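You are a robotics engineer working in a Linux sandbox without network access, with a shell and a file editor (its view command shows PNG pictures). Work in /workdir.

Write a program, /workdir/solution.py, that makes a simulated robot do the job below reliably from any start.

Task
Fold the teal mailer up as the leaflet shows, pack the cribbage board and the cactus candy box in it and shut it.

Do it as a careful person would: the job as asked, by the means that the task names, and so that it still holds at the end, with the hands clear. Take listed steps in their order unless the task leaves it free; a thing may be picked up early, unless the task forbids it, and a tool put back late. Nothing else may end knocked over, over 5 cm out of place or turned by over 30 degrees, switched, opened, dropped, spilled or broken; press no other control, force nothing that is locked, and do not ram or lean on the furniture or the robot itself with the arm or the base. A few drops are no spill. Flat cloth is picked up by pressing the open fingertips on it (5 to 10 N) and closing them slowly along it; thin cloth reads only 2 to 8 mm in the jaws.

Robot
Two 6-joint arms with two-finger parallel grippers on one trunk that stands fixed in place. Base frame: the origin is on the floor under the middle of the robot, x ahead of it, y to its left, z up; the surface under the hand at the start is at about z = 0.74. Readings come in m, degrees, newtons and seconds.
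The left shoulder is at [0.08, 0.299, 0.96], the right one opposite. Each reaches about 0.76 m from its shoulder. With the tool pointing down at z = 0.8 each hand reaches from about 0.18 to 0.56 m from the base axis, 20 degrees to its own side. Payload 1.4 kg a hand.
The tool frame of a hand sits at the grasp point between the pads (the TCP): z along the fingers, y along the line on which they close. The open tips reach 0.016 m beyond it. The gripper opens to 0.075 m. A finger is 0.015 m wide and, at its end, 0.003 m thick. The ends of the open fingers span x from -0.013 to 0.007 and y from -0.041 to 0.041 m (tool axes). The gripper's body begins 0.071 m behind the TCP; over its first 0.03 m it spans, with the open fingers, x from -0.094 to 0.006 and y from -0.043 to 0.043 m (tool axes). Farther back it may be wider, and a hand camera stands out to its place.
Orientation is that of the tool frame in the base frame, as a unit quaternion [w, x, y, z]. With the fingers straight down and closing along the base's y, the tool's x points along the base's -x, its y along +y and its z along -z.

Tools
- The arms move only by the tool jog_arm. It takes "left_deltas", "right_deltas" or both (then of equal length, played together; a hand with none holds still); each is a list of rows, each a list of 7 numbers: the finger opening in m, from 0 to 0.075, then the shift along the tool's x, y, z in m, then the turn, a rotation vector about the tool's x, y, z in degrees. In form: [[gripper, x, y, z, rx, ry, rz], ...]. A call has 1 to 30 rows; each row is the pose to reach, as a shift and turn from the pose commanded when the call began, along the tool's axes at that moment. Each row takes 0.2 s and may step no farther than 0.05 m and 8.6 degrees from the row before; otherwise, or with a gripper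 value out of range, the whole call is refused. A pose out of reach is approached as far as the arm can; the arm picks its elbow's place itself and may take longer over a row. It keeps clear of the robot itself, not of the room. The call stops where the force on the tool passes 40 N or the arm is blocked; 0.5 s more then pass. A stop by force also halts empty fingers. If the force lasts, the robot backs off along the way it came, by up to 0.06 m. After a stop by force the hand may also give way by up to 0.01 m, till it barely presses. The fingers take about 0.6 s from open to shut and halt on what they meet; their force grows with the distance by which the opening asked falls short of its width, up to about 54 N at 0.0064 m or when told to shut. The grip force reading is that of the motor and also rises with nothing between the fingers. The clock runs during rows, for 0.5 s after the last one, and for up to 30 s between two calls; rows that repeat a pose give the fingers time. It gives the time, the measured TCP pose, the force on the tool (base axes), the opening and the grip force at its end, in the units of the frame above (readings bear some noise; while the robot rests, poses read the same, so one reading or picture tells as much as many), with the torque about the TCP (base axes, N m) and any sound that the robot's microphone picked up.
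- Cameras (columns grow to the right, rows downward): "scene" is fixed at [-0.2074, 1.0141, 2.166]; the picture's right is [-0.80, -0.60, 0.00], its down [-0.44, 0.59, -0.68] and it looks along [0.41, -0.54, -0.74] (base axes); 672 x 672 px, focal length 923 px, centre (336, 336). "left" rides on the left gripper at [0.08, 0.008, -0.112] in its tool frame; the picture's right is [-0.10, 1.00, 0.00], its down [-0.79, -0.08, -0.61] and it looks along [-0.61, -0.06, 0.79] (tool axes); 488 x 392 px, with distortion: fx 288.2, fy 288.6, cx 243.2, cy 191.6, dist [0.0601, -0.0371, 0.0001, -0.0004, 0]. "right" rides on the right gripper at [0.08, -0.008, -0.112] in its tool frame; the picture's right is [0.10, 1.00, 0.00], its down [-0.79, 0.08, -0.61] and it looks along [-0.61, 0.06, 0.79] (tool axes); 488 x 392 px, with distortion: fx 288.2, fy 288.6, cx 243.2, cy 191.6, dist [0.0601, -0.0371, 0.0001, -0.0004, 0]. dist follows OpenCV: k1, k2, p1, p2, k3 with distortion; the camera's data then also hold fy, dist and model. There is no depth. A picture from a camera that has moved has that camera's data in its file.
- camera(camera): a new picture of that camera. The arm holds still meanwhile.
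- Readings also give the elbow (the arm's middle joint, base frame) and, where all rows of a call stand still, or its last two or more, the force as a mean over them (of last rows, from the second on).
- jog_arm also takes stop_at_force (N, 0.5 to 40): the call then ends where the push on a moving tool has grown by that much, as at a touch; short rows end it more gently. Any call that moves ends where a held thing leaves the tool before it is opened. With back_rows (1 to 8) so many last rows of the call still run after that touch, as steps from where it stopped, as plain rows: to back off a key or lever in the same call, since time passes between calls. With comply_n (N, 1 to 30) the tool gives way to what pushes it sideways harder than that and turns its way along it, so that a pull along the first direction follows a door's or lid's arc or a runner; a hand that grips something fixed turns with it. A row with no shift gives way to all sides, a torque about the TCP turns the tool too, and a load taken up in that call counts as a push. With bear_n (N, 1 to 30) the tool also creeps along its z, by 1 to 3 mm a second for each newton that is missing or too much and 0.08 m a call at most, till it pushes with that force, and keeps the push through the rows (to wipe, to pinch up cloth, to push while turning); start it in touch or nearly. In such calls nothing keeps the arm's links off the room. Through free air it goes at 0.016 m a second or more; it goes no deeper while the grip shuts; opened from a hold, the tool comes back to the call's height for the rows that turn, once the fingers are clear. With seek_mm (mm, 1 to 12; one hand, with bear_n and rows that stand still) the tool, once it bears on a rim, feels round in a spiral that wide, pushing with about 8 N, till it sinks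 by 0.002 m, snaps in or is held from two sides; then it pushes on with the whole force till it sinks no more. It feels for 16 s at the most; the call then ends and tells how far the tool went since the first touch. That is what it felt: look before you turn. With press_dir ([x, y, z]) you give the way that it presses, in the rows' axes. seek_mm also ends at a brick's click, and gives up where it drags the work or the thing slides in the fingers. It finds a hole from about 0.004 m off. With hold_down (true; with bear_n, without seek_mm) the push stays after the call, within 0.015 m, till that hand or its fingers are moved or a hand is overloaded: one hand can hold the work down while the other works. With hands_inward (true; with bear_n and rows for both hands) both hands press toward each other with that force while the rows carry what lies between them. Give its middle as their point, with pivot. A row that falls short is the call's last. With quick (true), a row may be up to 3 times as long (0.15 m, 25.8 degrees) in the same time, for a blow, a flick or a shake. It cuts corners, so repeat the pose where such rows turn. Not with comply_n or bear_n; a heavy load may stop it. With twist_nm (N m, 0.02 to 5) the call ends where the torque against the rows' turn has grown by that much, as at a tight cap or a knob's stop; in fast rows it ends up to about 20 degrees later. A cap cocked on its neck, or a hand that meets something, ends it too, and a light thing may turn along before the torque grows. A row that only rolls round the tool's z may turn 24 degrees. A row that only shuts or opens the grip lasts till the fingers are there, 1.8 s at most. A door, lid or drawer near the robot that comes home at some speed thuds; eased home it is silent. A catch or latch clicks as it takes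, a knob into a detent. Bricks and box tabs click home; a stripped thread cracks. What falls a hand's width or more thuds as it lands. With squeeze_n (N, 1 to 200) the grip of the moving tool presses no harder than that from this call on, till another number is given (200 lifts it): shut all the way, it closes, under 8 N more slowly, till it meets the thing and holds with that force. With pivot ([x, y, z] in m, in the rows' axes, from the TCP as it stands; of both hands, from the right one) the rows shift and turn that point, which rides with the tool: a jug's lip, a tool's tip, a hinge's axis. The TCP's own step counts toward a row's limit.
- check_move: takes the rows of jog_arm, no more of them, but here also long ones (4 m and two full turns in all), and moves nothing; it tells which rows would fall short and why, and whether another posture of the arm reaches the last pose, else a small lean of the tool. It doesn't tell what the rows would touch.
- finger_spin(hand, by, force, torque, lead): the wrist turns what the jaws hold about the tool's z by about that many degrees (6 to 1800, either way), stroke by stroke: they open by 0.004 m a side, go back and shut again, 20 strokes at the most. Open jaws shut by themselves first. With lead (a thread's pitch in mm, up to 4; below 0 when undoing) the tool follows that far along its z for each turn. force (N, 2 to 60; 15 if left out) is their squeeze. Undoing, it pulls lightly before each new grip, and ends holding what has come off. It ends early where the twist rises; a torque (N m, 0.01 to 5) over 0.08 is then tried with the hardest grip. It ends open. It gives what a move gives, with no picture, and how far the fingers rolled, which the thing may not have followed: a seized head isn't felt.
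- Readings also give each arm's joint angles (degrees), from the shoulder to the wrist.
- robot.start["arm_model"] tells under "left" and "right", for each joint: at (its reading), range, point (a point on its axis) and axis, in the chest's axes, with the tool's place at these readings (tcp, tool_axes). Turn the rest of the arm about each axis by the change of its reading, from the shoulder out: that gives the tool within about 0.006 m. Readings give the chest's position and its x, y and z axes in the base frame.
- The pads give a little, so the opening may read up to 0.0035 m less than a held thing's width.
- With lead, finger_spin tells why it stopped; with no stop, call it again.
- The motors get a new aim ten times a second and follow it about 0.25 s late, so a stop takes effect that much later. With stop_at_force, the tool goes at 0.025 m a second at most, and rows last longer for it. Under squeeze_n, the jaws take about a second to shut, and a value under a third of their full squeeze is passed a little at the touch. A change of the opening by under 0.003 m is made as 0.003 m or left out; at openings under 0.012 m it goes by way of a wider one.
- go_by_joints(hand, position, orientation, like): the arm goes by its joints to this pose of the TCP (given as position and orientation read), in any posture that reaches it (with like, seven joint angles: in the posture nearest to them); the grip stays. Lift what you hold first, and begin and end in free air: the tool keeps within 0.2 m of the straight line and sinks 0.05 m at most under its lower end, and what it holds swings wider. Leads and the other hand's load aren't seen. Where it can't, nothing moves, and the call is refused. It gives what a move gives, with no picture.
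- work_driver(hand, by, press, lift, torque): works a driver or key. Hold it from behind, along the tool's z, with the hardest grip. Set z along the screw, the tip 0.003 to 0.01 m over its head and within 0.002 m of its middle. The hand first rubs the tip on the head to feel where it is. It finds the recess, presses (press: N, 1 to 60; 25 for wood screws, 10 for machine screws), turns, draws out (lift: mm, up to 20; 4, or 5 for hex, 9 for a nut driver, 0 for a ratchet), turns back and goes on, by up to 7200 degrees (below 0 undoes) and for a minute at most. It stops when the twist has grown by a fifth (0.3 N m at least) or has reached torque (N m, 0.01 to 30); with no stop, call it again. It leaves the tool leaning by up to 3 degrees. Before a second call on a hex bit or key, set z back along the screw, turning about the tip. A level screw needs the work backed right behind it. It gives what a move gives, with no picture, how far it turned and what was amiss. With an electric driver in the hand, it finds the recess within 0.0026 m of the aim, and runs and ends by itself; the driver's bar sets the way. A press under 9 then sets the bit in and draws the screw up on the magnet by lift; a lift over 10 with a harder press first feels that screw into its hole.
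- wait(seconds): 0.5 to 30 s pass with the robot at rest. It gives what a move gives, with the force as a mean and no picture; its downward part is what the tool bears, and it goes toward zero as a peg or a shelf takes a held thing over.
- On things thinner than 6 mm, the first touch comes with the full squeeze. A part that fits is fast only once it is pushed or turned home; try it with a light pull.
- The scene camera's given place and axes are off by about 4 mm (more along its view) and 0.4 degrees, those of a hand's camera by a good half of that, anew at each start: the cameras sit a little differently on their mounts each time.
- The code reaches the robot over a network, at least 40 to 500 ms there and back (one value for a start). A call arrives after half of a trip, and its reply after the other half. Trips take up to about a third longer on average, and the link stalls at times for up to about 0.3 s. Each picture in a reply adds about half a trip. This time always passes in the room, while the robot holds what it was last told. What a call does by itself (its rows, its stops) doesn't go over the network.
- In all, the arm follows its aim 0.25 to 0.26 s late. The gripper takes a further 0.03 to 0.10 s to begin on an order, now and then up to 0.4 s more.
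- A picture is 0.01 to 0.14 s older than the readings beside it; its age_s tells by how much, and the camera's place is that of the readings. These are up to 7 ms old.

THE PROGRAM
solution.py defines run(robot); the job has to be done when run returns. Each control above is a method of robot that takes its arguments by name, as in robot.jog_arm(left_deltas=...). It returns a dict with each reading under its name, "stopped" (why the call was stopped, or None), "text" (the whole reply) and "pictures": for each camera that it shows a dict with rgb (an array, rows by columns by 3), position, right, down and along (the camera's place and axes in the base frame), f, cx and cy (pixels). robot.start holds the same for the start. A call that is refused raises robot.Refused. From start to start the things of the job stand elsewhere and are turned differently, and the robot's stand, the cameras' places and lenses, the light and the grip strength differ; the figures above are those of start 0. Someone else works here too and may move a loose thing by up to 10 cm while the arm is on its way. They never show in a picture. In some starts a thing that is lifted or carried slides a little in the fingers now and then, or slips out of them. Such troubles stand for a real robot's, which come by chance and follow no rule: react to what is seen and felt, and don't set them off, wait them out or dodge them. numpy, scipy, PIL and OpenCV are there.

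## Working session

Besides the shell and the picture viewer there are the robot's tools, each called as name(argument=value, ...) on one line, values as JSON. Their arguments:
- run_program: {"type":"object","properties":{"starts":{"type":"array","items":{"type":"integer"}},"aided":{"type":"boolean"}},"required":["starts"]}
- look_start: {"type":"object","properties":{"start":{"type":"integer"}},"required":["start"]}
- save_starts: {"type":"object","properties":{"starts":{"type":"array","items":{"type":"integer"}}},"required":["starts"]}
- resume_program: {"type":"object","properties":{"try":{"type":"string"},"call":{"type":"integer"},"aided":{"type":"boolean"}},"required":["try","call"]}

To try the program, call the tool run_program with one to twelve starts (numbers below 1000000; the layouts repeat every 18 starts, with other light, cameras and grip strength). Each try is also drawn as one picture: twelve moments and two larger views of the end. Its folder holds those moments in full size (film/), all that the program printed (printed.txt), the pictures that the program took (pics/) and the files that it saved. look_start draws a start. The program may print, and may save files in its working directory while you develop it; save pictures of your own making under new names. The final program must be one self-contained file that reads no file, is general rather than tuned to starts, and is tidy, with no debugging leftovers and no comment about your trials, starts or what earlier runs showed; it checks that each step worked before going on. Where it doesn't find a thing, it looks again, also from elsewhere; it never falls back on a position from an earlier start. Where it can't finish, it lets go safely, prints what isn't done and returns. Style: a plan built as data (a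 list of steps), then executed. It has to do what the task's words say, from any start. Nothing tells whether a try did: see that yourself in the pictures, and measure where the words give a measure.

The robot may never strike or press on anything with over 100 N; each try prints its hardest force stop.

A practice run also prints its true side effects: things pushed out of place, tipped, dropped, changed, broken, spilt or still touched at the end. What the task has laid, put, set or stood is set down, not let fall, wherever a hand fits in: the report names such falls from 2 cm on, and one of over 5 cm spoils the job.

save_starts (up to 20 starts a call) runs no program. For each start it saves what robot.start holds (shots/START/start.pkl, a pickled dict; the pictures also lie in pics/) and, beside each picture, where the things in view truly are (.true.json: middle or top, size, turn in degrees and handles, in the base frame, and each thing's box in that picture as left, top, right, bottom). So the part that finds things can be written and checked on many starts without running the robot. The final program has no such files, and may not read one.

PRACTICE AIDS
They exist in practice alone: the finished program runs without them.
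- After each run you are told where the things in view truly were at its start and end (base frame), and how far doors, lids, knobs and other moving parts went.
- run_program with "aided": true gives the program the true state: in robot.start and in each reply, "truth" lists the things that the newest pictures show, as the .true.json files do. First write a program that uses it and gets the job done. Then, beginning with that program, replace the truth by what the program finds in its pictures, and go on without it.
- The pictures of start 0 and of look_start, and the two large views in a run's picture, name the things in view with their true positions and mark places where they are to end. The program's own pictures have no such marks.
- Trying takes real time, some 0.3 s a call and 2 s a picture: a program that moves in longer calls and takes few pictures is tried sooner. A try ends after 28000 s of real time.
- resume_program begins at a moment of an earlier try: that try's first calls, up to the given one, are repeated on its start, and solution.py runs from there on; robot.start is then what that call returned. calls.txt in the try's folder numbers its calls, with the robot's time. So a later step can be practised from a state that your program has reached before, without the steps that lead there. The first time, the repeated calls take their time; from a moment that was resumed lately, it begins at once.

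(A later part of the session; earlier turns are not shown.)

```bash
cd /workdir && sed -n 1,420p src/p4.py
```

```text
# ------------------------------------------------------------------------------------------------- finding the things

NO_FORCE = np.zeros(3)
ASIDE = 335


def rest(hand):
    hand.travel(rest_pose(hand), base=ROOM)


def outlooks(hand):
    """Poses from which a hand's camera sees its half of the table."""
    return [put((x, -310 * hand.side, TABLE + 190), aim(-camera * hand.side, lean))
            for x, camera, lean in ((330, 110, 0), (430, 180, -20), (290, 180, 0), (330, 250, 0), (330, 65, 0))]


def look_around(job, search, hands):
    """Takes pictures from more and more places until `search` finds in them what it seeks."""
    views = []
    for stops in zip(*map(outlooks, hands)):
        for hand, pose in zip(hands, stops):
            hand.travel(pose, base=ROOM)
        views += [job.view(hand) for hand in (*hands, None)]
        if search(views):
            return True
    return False


def survey(job):
    """Finds the mailer, the table's edges, the leaflet's stand and the items."""
    first = [job.view(hand) for hand in (None, job.left, job.right)]
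    job.find_mailer(first, anywhere=True)

    def search(views):
        if len(views) < 6 or not (job.take_in(*views) or job.find_mailer(views, anywhere=True)):
            return False
        views = first + views
        cameras = [job.estimate.camera(view) for view in views]
        job.room.measure(views, cameras)
        for view, camera in zip(views, cameras):
            view.table = job.room.table_in(view, camera)
        return all([job.find_item(item, views) for item in job.items.values()])

    if look_around(job, search, (job.left, job.right)):
        job.done.add('survey')


def seek(job, item):
    """Finds an item that is no longer where it was."""
    hands = job.hands[item.side], job.hands[-item.side]
    if not job.find_item(item, [job.view(hand) for hand in (*hands, None)]):
        if not look_around(job, lambda views: job.find_item(item, views), hands):
            raise Trouble(f'the {item.name} is not to be seen')


# ---------------------------------------------------------------------------------------------------- moving the items

UPRIGHT = (0, 0), (-8, 0), (8, 0)
SLANTED = *UPRIGHT, (0, -8), (0, 8), (-16, 0), (16, 0), (-24, 0), (24, 0), (33, 0), (42, 0)


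def best_grasp(job, item, leans):
    """The strain and the pose, in the item's frame, of the best way to take it across its width."""
    hand, results = job.hands[item.side], []
    for heading in (0, 180):
        for along, across in leans:
            point = max(along - 20, 0), 0, 3 + abs(along) / 8 + abs(across) / 2
            pose = lying(0, 0, heading, 0) @ put(point, aim(0, along, across))
            stages = [[(hand, drawn_back(pose, back), NO_FORCE)] for back in (0, 40, 85)]
            results.append((job.strain(item.pose, stages) + (along / 60) ** 2 + (across / 25) ** 2, pose))
    return min(results, key=lambda result: result[0])


def approach(job, item, choose):
    """Brings a hand near the pose that `choose` gives in the item's frame and makes sure that the item is there."""
    for _ in range(4):
        hand, pose, before = job.hands[item.side], choose(), item.pose
        hand.travel(drawn_back(pose, 85), 75, before)
        if not job.find_item(item, [job.view(hand)], item.floor):
            seek(job, item)
        elif (apart(before, item.pose) < (25, 15)).all():
            return hand, pose
    raise Trouble(f'the {item.name} is not where it seemed to be')


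def check_held(hand, item):
    if abs(hand.opening - item.size[1]) > 5:
        hand.load = None
        hand.go(gap=75)
        hand.go(shift(70 * Z) @ hand.goal(ROOM), base=ROOM)
        seek(hand.job, item)
        raise Trouble(f'the {item.name} is not in the hand')


def pick_up(job, item, choose):
    """Takes an item; returns the hand and its pose in the item's frame."""
    hand, grasp = approach(job, item, choose)
    hand.go([drawn_back(grasp, 45), drawn_back(grasp, 25)], base=item.pose)
    hand.go(grasp, base=item.pose, speed=10, learn=False)
    hand.go(gap=item.size[1] - 10, hold=4)
    check_held(hand, item)
    hand.load = item, grasp
    hand.go(shift(35 * Z) @ grasp, base=item.pose, speed=15)
    check_held(hand, item)
    return hand, grasp


def set_down(hand, pose):
    """Lowers the item in the hand to that pose in the room and lets go."""
    item, grasp = hand.load
    hand.go(shift(12 * Z) @ pose @ grasp, base=ROOM, speed=20)
    check_held(hand, item)
    hand.go(shift(-2 * Z) @ pose @ grasp, base=ROOM, speed=5, learn=False)
    hand.go(gap=item.size[1] + 9, hold=3)
    item.place, item.floor, hand.load = place_of(pose), pose[2, 3], None
    hand.go(drawn_back(pose @ grasp, 85), base=ROOM)


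def pull_in(job, item):
    """Draws an item that lies too far off to be grasped nearer, with a fingertip on its top."""
    def choose():
        hand = job.hands[item.side]
        inward = unit(apply(inv(item.pose), hand.arm.points[0]) * (1, 1, 0))
        spot = np.r_[np.clip(inward[:2] * (150, 8), (-35, -8), (35, 8)), item.size[2]]
        camera = np.degrees(np.arctan2(inward[1], inward[0]))
        aims = [aim(camera + way, *lean * inward[:2]) for lean in (30, 38, 45, 52, 57) for way in (-90, 90)]
        return min((touch(spot, each, -Z) for each in aims),
                   key=lambda pose: job.strain(item.pose, [[(hand, pose, -6 * Z)]]) + .3 * pose[2, 2])

    hand, pose = approach(job, item, choose)
    pose = item.pose @ pose
    way = unit((np.array([380, -430 * hand.side, 0]) - pose[:3, 3]) * (1, 1, 0))
    hand.contact = np.zeros(3)
    hand.go(shift(15 * Z) @ pose, 0, base=ROOM, hold=3)
    hand.go(pose, force=-6 * Z, base=ROOM, speed=5)
    hand.go([pose, shift(150 * way) @ pose], force=3 * way - 6 * Z, base=ROOM, speed=12)
    hand.go(force=-3 * Z, base=ROOM, hold=0)
    hand.go(shift(60 * Z) @ hand.at(), force=NO_FORCE, base=ROOM)
    item.place[:2] += 150 * way[:2]
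    seek(job, item)


def parking_place(job, item, hand, grasp):
    """A free place beside the room that the mailer needs, where a hand can set an item down with that grasp."""
    room, rim = job.room, block(*np.outer(item.size[:2] + (0, 40), (-.5, 0, .5)), [0])
    blank = apply(job.box, np.insert(OUTLINE[::2, 1:3], 2, 0, 1))
    others = [other for other in job.items.values() if other is not item]

    def crowding(place):
        points = apply(lying(*place), rim)
        margins = [points[:, 0].min() - room.front, room.left - points[:, 1].max(), points[:, 1].min() - room.right,
                   abs(points[:, 1]).min() - ASIDE + 20, room.stand_distance(points).min() - 60,
                   cdist(points, blank).min(), *(other.distance(points).min() for other in others)]
        return shortfall(np.array(margins) / 25) + norm((place - (340, -410 * hand.side, 0)) / (400, 400, 200)) ** 2

    def cost(option):
        place, pose = option
        stages = [[(hand, drawn_back(grasp, back), NO_FORCE)] for back in (0, 85)]
        return crowding(place) + job.strain(pose, stages) + apart(pose, item.pose)[1] / 1000

    places = sorted(block(range(300, 490, 30), -hand.side * np.arange(370, 520, 20), (0, -30, 30)), key=crowding)
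    return min(((place, lying(*place + heading * Z)) for place in places[:30] for heading in (0, 180)), key=cost)[1]


def is_aside(job, item):
    if item.packed or item.place is None:
        return item.packed
    return abs(apply(item.pose, item.shape[0])[:, 1]).min() > ASIDE and best_grasp(job, item, UPRIGHT)[0] < .3


def put_aside(job, item):
    if best_grasp(job, item, SLANTED)[0] > 1.5:
        return pull_in(job, item)
    hand, grasp = pick_up(job, item, lambda: best_grasp(job, item, SLANTED)[1])
    target = parking_place(job, item, hand, grasp)
    hand.travel(shift(35 * Z) @ grasp, base=target)
    set_down(hand, target)
    if not job.find_item(item, [job.view(hand)]):
        seek(job, item)


def pack(job, item):
    """Lays an item in the middle of the mailer, on what is in it already."""
    release(job)
    if best_grasp(job, item, UPRIGHT)[0] > 1:
        return put_aside(job, item)
    floor = CARD + sum(other.size[2] for other in job.items.values() if other.packed)
    hand, grasp = pick_up(job, item, lambda: best_grasp(job, item, UPRIGHT)[1])
    tilt = frame(turn(X, 9), (0, 3, floor + item.size[1] / 2 * np.sin(rad(9))))
    inside = min((tilt @ lying(0, 0, heading, 0) for heading in (0, 180)),
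                 key=lambda pose: -hand.side * (pose @ grasp)[0, 0])
    hand.go(shift(100 * Z) @ grasp, base=item.pose)
    hand.travel(shift((hand.side * 150, -35, 105 - floor)) @ inside @ grasp)
    check_held(hand, item)
    hand.look()
    hand.go(shift((0, -13, 90 - floor)) @ inside @ grasp)
    set_down(hand, job.box @ inside)
    hand.go(gap=75)
    if not job.find_item(item, [job.view(hand)], TABLE + floor):
        seek(job, item)
    item.packed = (abs(apply(inv(job.box) @ item.pose, item.shape[0])[:, :2]) < (85, 56)).all()
    hand.go(shift((hand.side * 150, -35, 20)) @ hand.goal())
    rest(hand)


# ------------------------------------------------------------------------------------------------- sliding the blank

def blank_way(job, goal):
    """Places through which the blank can slide to `goal` without meeting the stand or the items."""
    start, rim = place_of(job.box), np.insert(OUTLINE[::3, 1:3], 2, 0, 1)
    goal = np.r_[goal[:2], start[2] + wrap(goal[2] - start[2])]

    def way(via):
        return np.concatenate([np.linspace(a, b, 2 + int((abs(b - a) / (15, 15, 5)).max()))[1:]
                               for a, b in ((start, via), (via, goal))])

    def cost(places):
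        points = np.array([apply(lying(*place), rim) for place in places])
        gaps = [job.room.stand_distance(points) - 10, *(item.distance(points) for item in job.items.values())]
        astray = places[:, 0] - np.clip(places[:, 0], min(start[0], goal[0]) - 20, max(start[0], 460))
        crowding = sum(shortfall(gap.min(1) / np.clip(gap[-1].min(), 5, 20)) for gap in gaps)
        return len(places) + 20 * crowding + astray @ astray / 200

    detours = job.random.normal(0, (50, 50, abs(goal[2] - start[2]) / 2), (80, 3)) * np.linspace(0, 1.5, 80)[:, None]
    return np.r_[[start], min(map(way, (start + goal) / 2 + detours), key=cost)]


def sliding_spots(job, way):
    """The spots of the blank on which the two hands can press for most of the way, and that part of the way."""
    grid = block(range(-195, 200, 26), range(-39, 260, 26), [CARD])
    spots = grid[np.min([outside(panel, grid) for name, panel in PANELS.items() if 'front' not in name], 0) < -12]
    tracks = np.array([apply(lying(*place), spots) for place in way])
    free = (tracks[..., 0] > max(job.room.front + 25, 250)) & (job.room.stand_distance(tracks) > 110)
    reaches = [norm((tracks - hand.arm.points[0])[..., :2], axis=2) for hand in (job.left, job.right)]
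    left, right = (free & (reach > 220) & (reach < 540) for reach in reaches)
    fits = left[:, :, None] & right[:, None] & (tracks[:, :, None, 1] - tracks[:, None, :, 1] > 190)
    counts = np.cumprod(fits, 0).sum(0)
    balance = np.minimum(cdist(spots, spots), 280) - norm(spots[:, None] + spots - 80 * Y, axis=2) / 2
    stretch = np.add.outer(*(np.maximum(reach[0] - 420, 0) for reach in reaches))
    pair = np.unravel_index((counts + (balance - stretch) / 300).argmax(), counts.shape)
    if counts[pair] < 2:
        raise Trouble('the blank is out of reach')
    return dict(zip((job.left, job.right), spots[list(pair)])), way[:counts[pair]]


def slide_blank(job):
    """Slides the blank with two fingertips toward the place where its front wall is lifted."""
    spots, way = sliding_spots(job, blank_way(job, pinch_place(job)))

    def at(hand, place, height=0):
        point = apply(lying(*place), spots[hand] + height * Z)
        inward = (hand.arm.points[0] - point)[:2]
        return put(point, aim(180 + 10 * hand.side, *unit(inward) * np.clip((norm(inward) - 420) / 4, 0, 30)))

    def pushes(hand):
        steps = np.diff([at(hand, place)[:3, 3] for place in way], axis=0)
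        return np.r_[steps[:1], steps] / np.maximum(norm(np.r_[steps[:1], steps], axis=1), 3)[:, None] * 3.6 - 6 * Z

    for hand in spots:
        if hand.gap:
            rest(hand)
    for hand in spots:
        hand.contact = np.zeros(3)
        hand.travel(at(hand, way[0], 50), 0, ROOM)
    for hand in spots:
        hand.look(needed=True)
    way = way + np.outer(np.linspace(1, 0, len(way)), (place_of(job.box) - way[0] + 180) % 360 - 180)
    job.send(*(hand.plan(at(hand, way[0], 5), base=ROOM) for hand in spots))
    job.send(*(hand.plan(at(hand, way[0]), force=-6 * Z, base=ROOM, speed=5) for hand in spots))
    spots = {hand: np.r_[hand.point()[:2], CARD] for hand in spots}
    job.send(*(hand.plan([at(hand, place) for place in way], force=pushes(hand), base=ROOM, rows=2) for hand in spots))
    job.send(*(hand.plan(hand.at(), force=-6 * Z, base=ROOM, hold=0) for hand in spots))
    was, now = (np.array(points)[:, :2] @ (1, 1j) for points in
                (list(spots.values()), [hand.at()[:3, 3] for hand in spots]))
    spin = unit(np.diff(now) / np.diff(was))[0]
    middle = now.mean() - spin * was.mean()
    job.estimate.move_box(10, 4, (middle.real, middle.imag, np.angle(spin, deg=True)))
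    job.send(*(hand.plan(shift(70 * Z) @ hand.at(), force=NO_FORCE, base=ROOM) for hand in spots))
    for hand in spots:
        hand.look(needed=True)


# ------------------------------------------------------------------------------------------------- holding the mailer

class Grip(namedtuple('Grip', 'crease x height lean camera')):
    """A way to hold the mailer, by a wall or its ear, with the fingers on its faces."""

    def at(self, angle):
        """The hand's pose when the wall stands at that angle."""
        way = 1 if self.crease == 'back' else -1
        hinge = frame(turn(X, way * (angle - 90)), (0, way * HALF_WIDTH, CARD / 2))
        return hinge @ put((self.x, 0, self.height), aim(self.camera, self.lean))


def wall_grip(side, x, height, lean):
    return Grip('front', side * x, height, side * lean, 90 - 90 * side)


def ear_grip(side):
    return Grip('back', side * 109, 37, side * 30, 90 + 90 * side)


def take_hold(hand, grip):
    job = hand.job

    def angle():
        return np.clip(job.angles[grip.crease] + 6 * (grip.crease == 'back'), 58, 90)

    hand.contact = np.zeros(3)
    hand.travel(drawn_back(grip.at(angle()), 65), 30)
    hand.look(needed=True)
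    hand.go(drawn_back(grip.at(angle()), 50))
    hand.go(grip.at(angle()), speed=18)
    hand.go(gap=0, hold=3)
    hand.grip, hand.bend = grip, angle()
    if not 1 < hand.opening < 4.5:
        raise Trouble(f'the {hand.name} hand has missed the {grip.crease} wall')


def bent(hand, angle):
    """The pose in which a hand has the wall that it holds at that angle."""
    return hand.grip.at(angle) @ inv(hand.grip.at(hand.bend)) @ hand.goal()


def carry(hand, place):
    """Slides the mailer to a place by the wall in the hand, which ends upright."""
    job, start = hand.job, hand.job.box
    end = lying(*place, start[2, 3])
    if hand.force.any():
        hand.go(force=NO_FORCE, hold=0)
    hand.go([blend(start, end, t) @ bent(hand, (1 - t) * hand.bend + t * 90) for t in (.25, .5, .75, 1)],
            base=ROOM, speed=14, rate=4)
    hand.bend = 90
    job.estimate.move_box(6, 3, place)
    job.estimate.expect(hand.grip.crease, 90, 4)
    hand.look()


def let_go(hand):
    job, crease = hand.job, hand.grip.crease
    if hand.force.any():
        hand.go(force=NO_FORCE, hold=0)
    hand.go(gap=30, hold=2)
    hand.grip = None
    hand.go(drawn_back(hand.goal(), 70))
    job.estimate.move_box(3, 1.5)
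    job.estimate.expect(crease, *((89, 3) if job.done & {'left side', 'right side'} else (80, 8)))


def release(job, stages=(), usual=(350, 20, -90)):
    """Leaves the mailer standing free at a place that suits those stages."""
    for hand in job.hands.values():
        if hand.grip:
            carry(hand, job.best_place(usual, [[(hand, hand.goal(), NO_FORCE)], *stages], [(0, -HALF_WIDTH)]))
            let_go(hand)
            hand.look()
            rest(hand)


def station(holder, grip, usual, keys, supports=(), force=-5 * Z):
    """Has one hand hold the mailer down at a place that suits the other hand's key poses and forces."""
    job, held = holder.job, (holder, grip.at(90), force)
    if holder.grip != grip:
        release(job, [[held], [(holder, drawn_back(grip.at(80), 65), NO_FORCE)]])
        take_hold(holder, grip)
    stages = [[held, (holder.other, *key)] for key in keys]
    carry(holder, job.best_place(usual, stages, [(0, -HALF_WIDTH), *supports]))
    holder.go(force=force, hold=0)


def tilted(pose, degrees):
    """A pose that rides with the mailer when that is tipped about the left or right edge of its base."""
    edge, tip = np.sign(degrees) * HALF_LENGTH * X, turn(Y, degrees)
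    return frame(tip, edge - tip @ edge) @ pose


def pushing(angles, name, x, y, orientation, force):
    """The pose and the force with which the shut fingertips push on a spot of a panel's outer face."""
    normal = panel_frame(angles, name)[:3, 2]
    return touch(on_panel(angles, name, x, y), orientation, normal), force * normal


def lifting(angles, name, edge, inward, reach, orientation, force):
    """The same for fingers that lie under a panel's edge, their tips `reach` beyond it."""
    axes, along = panel_frame(angles, name)[:3, :3], orientation[:, 2]
    point = on_panel(angles, name, *edge) + reach * (along if along @ axes[:, 2] < 0 else axes @ inward)
    return touch(point, orientation, axes[:, 2]), force * axes[:, 2]


def follow(hand, keys, gap=None, **options):
    """Moves a hand through key poses, each with its force."""
    hand.go([pose for pose, _ in keys], gap, [force for _, force in keys], **options)


def outcomes(crease, expected, doubt, others):
    return [{crease: (expected, doubt)}, *({crease: (angle, 10)} for angle in others)]


# ----------------------------------------------------------------------------------------------- front and back wall

PINCH_X = -25


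def heel(gap):
    """The outer face of the finger that stands on the base."""
    return (gap / 2 + 3) * Y


def on_heel(y, roll, gap, height=CARD, lean=0):
    return put((PINCH_X, y, height), aim(180, lean, roll), heel(gap))


def pinch_place(job):
    stages = [[(job.left, on_heel(-40, roll, 60), -19 * Z)] for roll in (-22, 0, 40)]
    return job.best_place((378, 60, -66), stages, [(PINCH_X, -RIM - 8)])


def is_in_place(job):
```

```bash
cd /workdir && sed -n 420,809p src/p4.py; cat src/p5.py
```

```text
def is_in_place(job):
    angle = job.angles['front']
    return angle > 45 or (apart(job.box, lying(*pinch_place(job))) < ((18, 6) if angle < 5 else (45, 12))).all()


def roll_up(hand, y, rolls, gaps, lean):
    """Rolls the hand about the finger on the base while the jaws close, so that the other finger lifts the wall."""
    hand.contact = heel(gaps[0])
    for part in np.linspace(0, 1, 7)[1:].reshape(3, 2):
        widths = np.interp(part, (0, 1), gaps)
        hand.go([on_heel(y - 4 * t, np.interp(t, (0, 1), rolls), width + 2, lean=lean * t)
                 for t, width in zip(part, widths)], widths, torque=-400 * X, rate=2.5)
    y = hand.point(heel(gaps[1] + 2))[1]
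    hand.go(on_heel(y, rolls[1] - 22, gaps[1] + 2), force=-8 * Z, torque=NO_FORCE, hold=0)
    hand.go(on_heel(y + 2, rolls[1] - 22, 75), 75, hold=2)
    hand.go(on_heel(y + 4, 0, 75, CARD + 8), force=NO_FORCE)


def stand_on_base(hand, behind, force):
    y = behind + 3 - HALF_WIDTH
    hand.contact = heel(75)
    hand.go(on_heel(y, -1, 75, CARD + 4), 75)
    hand.go(on_heel(y, -1, 75), force=-force * Z, speed=5, hold=0)
    return y


def over_front_wall(job):
    """Brings the left hand over the front wall, unless it is there."""
    hand, above = job.left, on_heel(-37, -1, 75, 30)
    if (apart(hand.goal(), above) > (35, 10)).any():
        if job.right.point()[0] < 200:
            rest(job.right)
        hand.travel(shift(30 * Z) @ above, 75)
        hand.look(needed=True)
        hand.go(above)
        hand.look(needed=True)
    return hand


def pinch_flat_wall(hand):
    """One finger pushes against the flat wall's edge, while the other stands on the base."""
    def at_edge(y, z):
        return put((PINCH_X, y - RIM, z), aim(180, 0, -4), hand.contact)

    hand.contact = -37.5 * Y
    hand.go(at_edge(-6, 5), 75)
    hand.look()
    hand.go(at_edge(-6, -1), force=-2 * Z, speed=5, hold=0)
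    hand.go(at_edge(9, -1), force=(0, 2, -2), speed=5)
    y, hand.contact = hand.point(heel(75))[1], 28 * Y
    hand.go(on_heel(y, -2.3, 75), force=-19 * Z, hold=0)
    hand.go(force=(0, 5, -19), hold=0)
    hand.go(on_heel(y, -2.3, 75), 69, hold=2)
    roll_up(hand, y - 2, (-2.3, 28), (69, 61), 0)
    hand.job.estimate.move_box(0, 0, place_of(hand.job.box @ shift(6 * Y)))


def pinch_front_wall(job):
    """Lifts the front wall by its edge; each stroke leaves it standing a little higher."""
    hand = over_front_wall(job)
    angle = job.angles['front']
    if angle < 5:
        pinch_flat_wall(hand)
    else:
        y, gap = stand_on_base(hand, 11, 18), WALL * np.cos(rad(angle)) + 6
        hand.go(force=(0, 3, -18), hold=0)
        hand.go(on_heel(y - 1, -1, gap + 2), gap, hold=3)
        roll_up(hand, y - 2, (0, 40), (gap, gap - 11), -8)
    job.estimate.move_box(4, 2)
    job.inspect((hand, job.right), {'front': (angle + 11, 9)})


def raise_front_wall(job):
    """Shuts the jaws on the slanting front wall, which turns it upright."""
    hand = over_front_wall(job)
    y, gap = stand_on_base(hand, 5, 15), WALL * np.cos(rad(job.angles['front'])) + 5
    hand.go(on_heel(y, -1, gap), gap, hold=2)
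    for part in np.linspace(0, 1, 7)[1:].reshape(3, 2):
        hand.go([on_heel(4.5 - HALF_WIDTH, 2 + 8 * t, gap * (1 - t) + 3) for t in part], gap * (1 - part),
                speed=3, hold=2)
    crease, hand.contact = np.array([PINCH_X, -HALF_WIDTH, CARD / 2]), np.zeros(3)
    hand.go(put(crease, aim(180, 0, 21), 3 * Z), force=-10 * Z, torque=-400 * X, rate=2.5)
    hand.go(put(crease, aim(180), 3 * Z), force=-5 * Z, torque=NO_FORCE, rate=2.5)
    hand.go(gap=30, hold=3)
    hand.go(put(crease + 80 * Z, aim(180)), force=NO_FORCE)
    job.estimate.move_box(8, 3, place_of(job.box @ shift(5 * Y)))
    job.inspect((hand, job.right), *outcomes('front', 58, 8, [35]))


def overbend(hand, grip, usual, top, stages, supports=(), **options):
    """Bends a wall far beyond upright and waits, so that it springs back no farther than nearly upright."""
    job = hand.job
    release(job)
    take_hold(hand, grip)
    stages = [*stages, *([(hand, grip.at(angle), NO_FORCE)] for angle in (90, top))]
    carry(hand, job.best_place(usual, stages, [(0, -HALF_WIDTH), *supports]))
    poses = [bent(hand, angle) for angle in (85, *np.linspace(90, top, 5)[1:])]
    hand.go(poses[1:], rate=4, **options)
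    job.wait(12)
    hand.go(poses[-2::-1], force=NO_FORCE, torque=NO_FORCE, rate=4)
    let_go(hand)
    job.estimate.move_box(5, 3)
    job.inspect((hand, hand.other), *outcomes(grip.crease, 81, 6, [60]))


def back_wall_keys():
    """The left fingertip's way from under the tuck flap, down the lid, to the back wall's outer face."""
    keys = []
    for k, (back, lid, y, force) in enumerate([(25, 12, 0, .5), (42, 18, 0, .5), (58, 16, 195, 1), (70, 10, 150, 1),
                                               (80, 5, 103, 2.5), (102, 0, 103, 2.5)], 1):
        angles, t = {'back': back, 'lid': lid}, min(1, k / 4)
        orientation = aim(290 - 28 * t, 6 * t - 57, 34 * t - 18)
        pose, push = (pushing(angles, 'lid' if y > RIM else 'back', -60, y, orientation, force) if y else
                      lifting(angles, 'flap', (-72.6, 224), X, 26, orientation, force))
        keys.append((shift(3 * Z) @ pose, push))
    return keys


def beside_flap(x, z, y=228):
    return touch((x, y, z), aim(290, -57, -18), -Z)


def back_wall_stages(job):
    keys = [(beside_flap(-110, 4), NO_FORCE), (beside_flap(-48, 4), NO_FORCE), *back_wall_keys()[1::2]]
    return [[(job.right, wall_grip(1, 30, 5, 0).at(90), -22 * Z), (job.left, *key)] for key in keys]


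def set_front_wall(job):
    overbend(job.left, wall_grip(-1, 30, 19.5, 14), (375, 60, -68), 143, back_wall_stages(job), [(30, -HALF_WIDTH)],
             force=-2 * Z, torque=-150 * X)


def raise_back_wall(job):
    """One hand tips the blank, then presses its base down, while the other gets under the lid and sweeps it up."""
    left, right, keys = job.left, job.right, back_wall_keys()
    left.contact = np.zeros(3)
    left.travel(beside_flap(-190, 70, 215), 0)
    take_hold(right, wall_grip(1, 30, 22, 0))
    carry(right, job.best_place((375, 60, -68), back_wall_stages(job), [(30, -HALF_WIDTH)]))
    left.look()
    held = right.goal()
    if job.angles['back'] < 15:
        job.send(right.plan(tilted(held, 11), rate=3), left.plan(beside_flap(-110, 30)))
        left.go([beside_flap(-95, 4), beside_flap(-48, 4)], speed=15)
        right.go(tilted(held, 1), rate=3)
    else:
        left.go([beside_flap(-110, 4), beside_flap(-48, 4)], speed=15)
    right.contact, right.grip = -18 * Y, None
    right.go(put((30, -33, 14), aim(0, 0, -2), right.contact), 30, hold=2)
    right.go(put((30, -33, CARD), aim(0, 0, -2), right.contact), speed=6, hold=0, learn=False)
    right.go(force=-22 * Z, hold=0)
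    follow(left, keys, speed=15)
    job.wait(4)
    away = [frame(keys[-1][0][:3, :3], point) for point in ((-62, 76, 52), (-150, 135, 80))]
    left.go(away, force=NO_FORCE, speed=20)
    right.go([put(right.point() + step, aim(0, 0, -2)) for step in ((0, -4, 10), (0, -10, 85))], 40, NO_FORCE)
    job.estimate.move_box(6, 3)
    job.estimate.expect('front', 82, 6)
    job.estimate.expect('lid', 0, 2)
    job.inspect((right, left, None), *outcomes('back', 52, 8, [0, 25]))
    rest(right)


def set_back_wall(job):
    overbend(job.left, ear_grip(-1), (380, 20, -90), 143, [])


# --------------------------------------------------------------------------------------------------- ears and wings

def between(angle, angles, values):
    return [np.interp(angle, angles, column) for column in np.transpose(values)]


def fold_in(hand, name, key, top, seconds):
    """Pushes an ear or a wing far beyond its place and waits there. `key` gives pose and force for each angle."""
    job, hand.contact = hand.job, np.zeros(3)
    start = min(job.angles[name], 60) - 20
    hand.travel(drawn_back(key(start)[0], 70), 0)
    hand.look(needed=True)
    hand.go([drawn_back(key(start)[0], 45), key(start)[0]], speed=20)
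    job.estimate.expect(name, 60, 40)
    for part in np.array_split(np.linspace(start + 20, top, 10), 3):
        follow(hand, [key(angle) for angle in part], speed=10)
    job.wait(seconds)
    hand.go([key(angle)[0] for angle in (125, 100, 75)] + [drawn_back(key(70)[0], 70)], force=NO_FORCE, speed=15)
    job.inspect((hand, hand.other, None), *outcomes(name, 88, 7, [60, 30, 0]))
    rest(hand)


def holding(side):
    """The grip on the front wall with which the other hand keeps the mailer while that side is worked on."""
    return wall_grip(-1, 55, 32, 33) if side > 0 else wall_grip(1, 40, 40, 35)


def fold_ear(job, side, wall):
    hand, way = job.hands[side], 1 if wall == 'back' else -1
    name = f'{hand.name} {wall} ear'
    aims = {'front': ((340, -10, -28), (320, -26, -10), (312, -36, -2)),
            'back': ((250, -54, 3), (280, -52, -7), (339, -26, -24))}[wall]
    usual = {'right back ear': (350, -40, -98), 'right front ear': (360, -30, -78),
             'left back ear': (380, 50, -92), 'left front ear': (380, 50, -100)}[name]

    def key(angle):
        return pushing({**job.angles, name: angle}, name, side * 119, way * (HALF_WIDTH + 22),
                       hand.aim(*between(angle, (-10, 65, 148), aims)), np.interp(angle, (0, 40, 140), (0, 1, 1.5)))

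    station(hand.other, holding(side), usual, [key(angle) for angle in (-20, 65, 110, 148)])
    fold_in(hand, name, key, 148, 6)


def fold_wing(job, side):
    hand = job.hands[side]
    name, aims = f'{hand.name} wing', ((226, -35, -7), (264, -39, -15), (268, -42, -36))

    def key(angle):
        lid = np.interp(angle, (-5, 20, 45, 75, 110, 142), (0, 13, 21, 19, 6, -2))
        return pushing({'back': 90, 'lid': lid, name: angle}, name, side * 119, RIM + 58,
                       hand.aim(*between(angle, (-20, 60, 150), aims)), np.interp(angle, (0, 40, 140), (0, 2.5, 3)))

    usual = (335, -85, -64) if side > 0 else (325, 79, -114)
    station(hand.other, wall_grip(-side, 40, 40, 35), usual, [key(angle) for angle in (-20, 60, 110, 150)])
    fold_in(hand, name, key, 150, 8)


# ------------------------------------------------------------------------------------------------------- the side walls

def side_angles(hand, outer, top, inner):
    return {f'{hand.name} outer': outer, f'{hand.name} top': top, f'{hand.name} inner': inner}


def roll_side(job, side):
    """Lifts a side flap with a fingertip, rolls it over the ears between the fingers and works its tab home."""
    hand, holder, wall = job.hands[side], job.hands[-side], f'{job.hands[side].name} inner'

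    def under(x, z):
        return touch((side * x, -8, z), hand.aim(270, -52, 0), -Z)

    def lift(outer, bow):
        t = np.clip((outer - 30) / 60, 0, 1)
        return lifting(side_angles(hand, outer, bow, bow), wall, (side * 219.5, -8), -side * X, 25,
                       hand.aim(270, 17 * t - 52, -28 * t), .8)

    def roll(angle, lean):
        angles = side_angles(hand, 90, angle / 2, angle / 2)
        pose = put(on_panel(angles, wall, side * 195, -3, -1.5), hand.aim(270, -lean, -32), side * 26.5 * Y)
        return pose, 1.5 * panel_frame(angles, wall)[:3, 2]

    def astride(x, z, lean, gap):
        return put((side * x, -3, z), hand.aim(270, -lean, -32), -side * gap / 2 * Y)

    lifts = [lift(*angles) for angles in ((15, 3), (30, 6), (45, 9), (60, 10), (75, 10), (90, 12))]
    keys = [(under(238, 4), NO_FORCE), lifts[2], lifts[5], roll(70, 33), (astride(84.5, 12, 0, 0), NO_FORCE)]
    grip, usual = (ear_grip(-1), (375, 50, -90)) if side > 0 else (holding(side), (380, 30, -95))
    station(holder, grip, usual, keys, [(side * 197, -8), (side * HALF_LENGTH, -20)])

    held, hand.contact = holder.goal(), np.zeros(3)
    hand.travel(under(250, 60), 0)
    hand.look(needed=True)
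    job.send(holder.plan(tilted(held, -7 * side), force=NO_FORCE, rate=3), hand.plan(under(238, 20)))
    hand.go([under(235, 4), under(197, 4)], speed=15)
    holder.go(held, force=-5 * Z, rate=3)
    for crease in side_angles(hand, 0, 0, 0):
        job.estimate.expect(crease, 45, 30)
    follow(hand, lifts, speed=15)

    hand.contact = side * 26.5 * Y
    hand.go(roll(30, 35)[0], [50], speed=4, hold=2)
    follow(hand, [roll(50, 35), roll(70, 33), roll(90, 25)], speed=10)
    for z, lean in ((40, 15), (28, 6), (20, 0)):
        hand.go(astride(90.5, z, lean, 50), force=-1.5 * Z, speed=10)
    hand.contact, job.sounds = np.zeros(3), ''
    for gaps in ((42, 34), (26, 18), (13,)):
        hand.go([astride(90.5, 20, 0, gap) for gap in gaps], gaps, NO_FORCE, speed=3, hold=3)
    hand.go(gap=9.5, hold=5)
    hand.go([astride(84.5, z, lean, 0) for z, lean in ((20, -4), (16, 4), (12, 0))], speed=3, rate=2)
    x = hand.point()[0] - 3 * side
    hand.go(gap=26, hold=2)
    hand.go(shift(75 * Z) @ hand.goal())
    for crease, angle in side_angles(hand, 90, 87, 92).items():
        job.estimate.expect(crease, angle, 4)
    if 'click' not in job.sounds:
        orientation = hand.aim(180, 0, -20)
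        hand.travel(put((x, 0, 85), orientation), 0)
        hand.go(put((x, 0, 68), orientation), speed=6, hold=0, learn=False)
        hand.go(force=-10 * Z, hold=2)
        hand.go(put((x, 0, 100), orientation), force=NO_FORCE)
    if 'click' in job.sounds:
        job.done.add(f'{hand.name} side')
    rest(hand)
    job.inspect((hand, holder), {'front': (89, 3), 'back': (89, 3)})


# -------------------------------------------------------------------------------------------------------------- the lid

def lid_angles(lid, flap):
    return {'back': 90, 'lid': lid, 'flap': flap}


def lid_aim(roll, lean):
    return turn(X, roll) @ aim(180, -lean)


def bearing(force, slant):
    """A force downward, slanted toward the back."""
    return -force * turn(X, slant) @ Z


def on_flap(lid, flap, roll):
    return put(on_panel(lid_angles(lid, flap), 'flap', -30, 247, CARD / 2), lid_aim(roll, 12))


def fork(lid, flap, roll, gap, off=0):
    """The pose with the near fingertip on the tuck flap."""
    return put(on_panel(lid_angles(lid, flap), 'flap', -10, 249, -off), lid_aim(roll, 10), (0, -gap / 2, 1.2))


def lid_stages(job):
    poses = on_flap(0, 0, 18), on_flap(8, 70, 78), fork(0, 50, 12, 75, 30), fork(67, 130, 41, 29)
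    return [[(job.left, pose, -3 * Z)] for pose in poses]


def crease_flap(job):
    """Takes the tuck flap by its faces and rolls it forward, bearing down so that the mailer stays."""
    hand = job.left
    release(job, lid_stages(job), (372, 50, -92))
    lid, flap = job.angles['lid'], job.angles['flap']
    hand.contact = np.zeros(3)
    hand.travel(drawn_back(on_flap(lid, flap, lid + flap + 18), 45), 45)
    hand.look(needed=True)
    hand.go(on_flap(lid, flap, lid + flap + 7))
    hand.go(gap=0, hold=3)
    if not 1 < hand.opening < 4.5:
        raise Trouble('the hand has missed the tuck flap')
    job.estimate.expect('flap', 40, 25)
    hand.go([on_flap(lid, flap, lid + flap) for lid, flap in ((5, 12), (7, 28), (8, 48), (8, 70))],
            force=bearing(3, 10), speed=12, rate=4)
    job.wait(8)
    hand.go([on_flap(4, 52, 56), on_flap(0, 36, 36)], force=NO_FORCE, speed=12, rate=4)

    def far_finger(lid, flap, roll, off=0):
        return put(on_panel(lid_angles(lid, flap), 'flap', -25, 248, -off), lid_aim(roll, 12), (0, 13, 1.5))

    hand.contact = 13 * Y
    hand.go(far_finger(0, 36, 36, 4), 26, hold=3)
    hand.go(far_finger(0, 36, 10, 1), rate=4)
    follow(hand, [(far_finger(*key[:3]), bearing(*key[3:])) for key in (
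        (11, 42, 8, 3, 5), (18, 52, 10, 4.5, 20), (21, 65, 15, 5, 27), (22, 80, 22, 5.3, 26), (20, 95, 20, 5.5, 24),
        (18, 108, 16, 5.8, 24))], speed=6)
    job.wait(8)
    hand.go([far_finger(12, 80, 14), far_finger(5, 60, 12, 8), far_finger(5, 60, 12, 35)], force=NO_FORCE, speed=12)
    job.estimate.move_box(3, 1.5)
    job.estimate.expect('lid', 3, 4)
    job.inspect((hand, job.right, None), *outcomes('flap', 48, 8, [20]))


def shut_lid(job):
    """Folds the tuck flap under between the fingers, swings it in behind the front wall and presses the lid down."""
    hand = job.left

    def run(*keys, **options):
        follow(hand, [(fork(*key[:4]), bearing(*key[4:])) for key in keys], [key[3] for key in keys], **options)

    hand.contact = -20 * Y
    hand.travel(shift(30 * Z) @ fork(job.angles['lid'], job.angles['flap'], 12, 75, 3), 75)
    hand.look(needed=True)
    lid, flap = job.angles['lid'], job.angles['flap']
    hand.go(fork(lid, flap, 10, 75, 3), speed=10)
    job.estimate.expect('lid', 45, 40)
    job.estimate.expect('flap', 70, 30)
    run((12, flap + 8, 10, 75, 2, 5), (18, 85, 8, 70, 3.8, 17), speed=6)
    run((22, 100, 4, 58, 4.8, 24), (25, 112, 0, 46, 5, 26), speed=6)
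    run((26, 118, 0, 39, 4, 20), (26, 125, 0, 33, 2.5, 10), (26, 130, 0, 29, 2, 0), speed=3, hold=3)
    run((40, 130, 14, 29, 2.5, 0), (53, 130, 27, 29, 2.5, 5), speed=8)
    run((60, 130, 34, 29, 2.5, 10), (67, 130, 41, 29, 2.5, 12), speed=8)
    y = apply(inv(panel_frame(lid_angles(67, 0), 'lid')), hand.point(14.5 * Y))[1]

    def on_lid(lid, roll, gap):
        return put(on_panel(lid_angles(lid, 0), 'lid', -10, y), lid_aim(roll, 10), (0, gap / 2, 1.5))

    hand.contact = 30 * Y
    hand.go([on_lid(67, 30, 34), on_lid(68, 15, 45), on_lid(69, 3, 62)], [34, 45, 62], bearing(2.7, -5),
            speed=4, rate=3, hold=2)
    hand.go([on_lid(80, 0, 62), on_lid(89, 0, 62)], force=-4 * Z, speed=6)
    hand.go(force=-12 * Z, hold=3)
    job.wait(3)
    hand.go(shift(80 * Z) @ hand.goal(), force=NO_FORCE, speed=10)
    rest(hand)
    job.estimate.move_box(4, 2)
    job.inspect((hand, job.right, None), {'lid': (90, 3), 'flap': (88, 3)},
                *({'lid': (lid, 10), 'flap': (60, 15)} for lid in (10, 35, 60)))


# ------------------------------------------------------------------------------------------------------------- the plan

Step = namedtuple('Step', 'name action test tries', defaults=[3])


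def stands(crease, angle):
    return lambda job: job.angles[crease] >= angle


def item_step(words, name, action, test):
    return Step(words.format(name), lambda job: action(job, job.items[name]), lambda job: test(job, job.items[name]), 6)


def side_steps(side, name):
    def locked(job):
        return f'{name} side' in job.done

    def ear(wall):
        return Step(f'fold the {name} {wall} ear in', lambda job: fold_ear(job, side, wall),
                    lambda job: locked(job) or job.angles[f'{name} {wall} ear'] >= 72)

    return [ear('back'), ear('front'), Step(f'roll the {name} side wall over', lambda job: roll_side(job, side), locked)]


ITEMS = 'cribbage board', 'candy box'
PLAN = [
    Step('find the mailer and the items', survey, lambda job: 'survey' in job.done, 2),
    *(item_step('put the {} aside', name, put_aside, is_aside) for name in ITEMS),
    Step('slide the blank into place', slide_blank, is_in_place, 10),
    Step('lift the front wall', pinch_front_wall, stands('front', 30), 12),
    Step('raise the front wall', raise_front_wall, stands('front', 48)),
    Step('make the front wall stay up', set_front_wall, stands('front', 72)),
    Step('raise the back wall', raise_back_wall, stands('back', 38)),
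    Step('make the back wall stay up', set_back_wall, stands('back', 70)),
    *side_steps(1, 'right'),
    *side_steps(-1, 'left'),
    *(item_step('pack the {}', name, pack, lambda job, item: item.packed) for name in ITEMS),
    Step("fold the lid's left wing in", lambda job: fold_wing(job, -1), stands('left wing', 80)),
    Step("fold the lid's right wing in", lambda job: fold_wing(job, 1), stands('right wing', 80)),
    Step('bend the tuck flap', crease_flap, stands('flap', 35)),
    Step('shut the lid', shut_lid, stands('lid', 84)),
]


def clear_hands(job):
    """Sets down what the hands hold, lets go of the mailer and takes the hands away."""
    for hand in sorted(job.hands.values(), key=lambda hand: bool(hand.grip)):
        hand.go(hand.at(), force=NO_FORCE, torque=NO_FORCE, base=ROOM, learn=False)
        if hand.load:
            item, grasp = hand.load
            hand.travel(shift(35 * Z) @ grasp, base=item.pose)
            set_down(hand, item.pose)
        elif hand.grip:
            let_go(hand)
        elif hand.at()[2, 3] < TABLE + 150:
            hand.go(gap=max(hand.gap, min(hand.opening + 25, 75) * (hand.opening > 1)), hold=2)
            hand.go(drawn_back(hand.goal(), 70), speed=15)
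    for hand in job.hands.values():
        rest(hand)


def recover(job):
    """Clears the hands and finds out how the mailer is now."""
    clear_hands(job)
    job.estimate.move_box(10, 5)
    unsure = [crease for crease in CREASES if job.estimate.doubt(crease) > 20]
    job.inspect((job.left, job.right, None), *({crease: (angle, 12) for crease in unsure} for angle in (0, 30, 60, 90)))


def work(job):
    """Always does the first step whose result is missing. Returns the steps that are left when one keeps failing."""
    tries = dict.fromkeys(PLAN, 0)
    while step := next((step for step in PLAN if not step.test(job)), None):
        if tries[step] == step.tries:
            break
        tries[step] += 1
        print(step.name)
        try:
            step.action(job)
        except Trouble as trouble:
            print(f'  {trouble}')
            attempt(recover, job)
    return PLAN[PLAN.index(step):] if step else []


def attempt(action, job):
    for _ in range(3):
        try:
            return action(job)
        except Trouble as trouble:
            print(f'  {trouble}')


def run(robot):
    job = Job(robot)
    left = work(job)
    attempt(clear_hands, job)
    print('not done: ' + '; '.join(step.name for step in left) if left else 'the mailer is packed and shut')
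```

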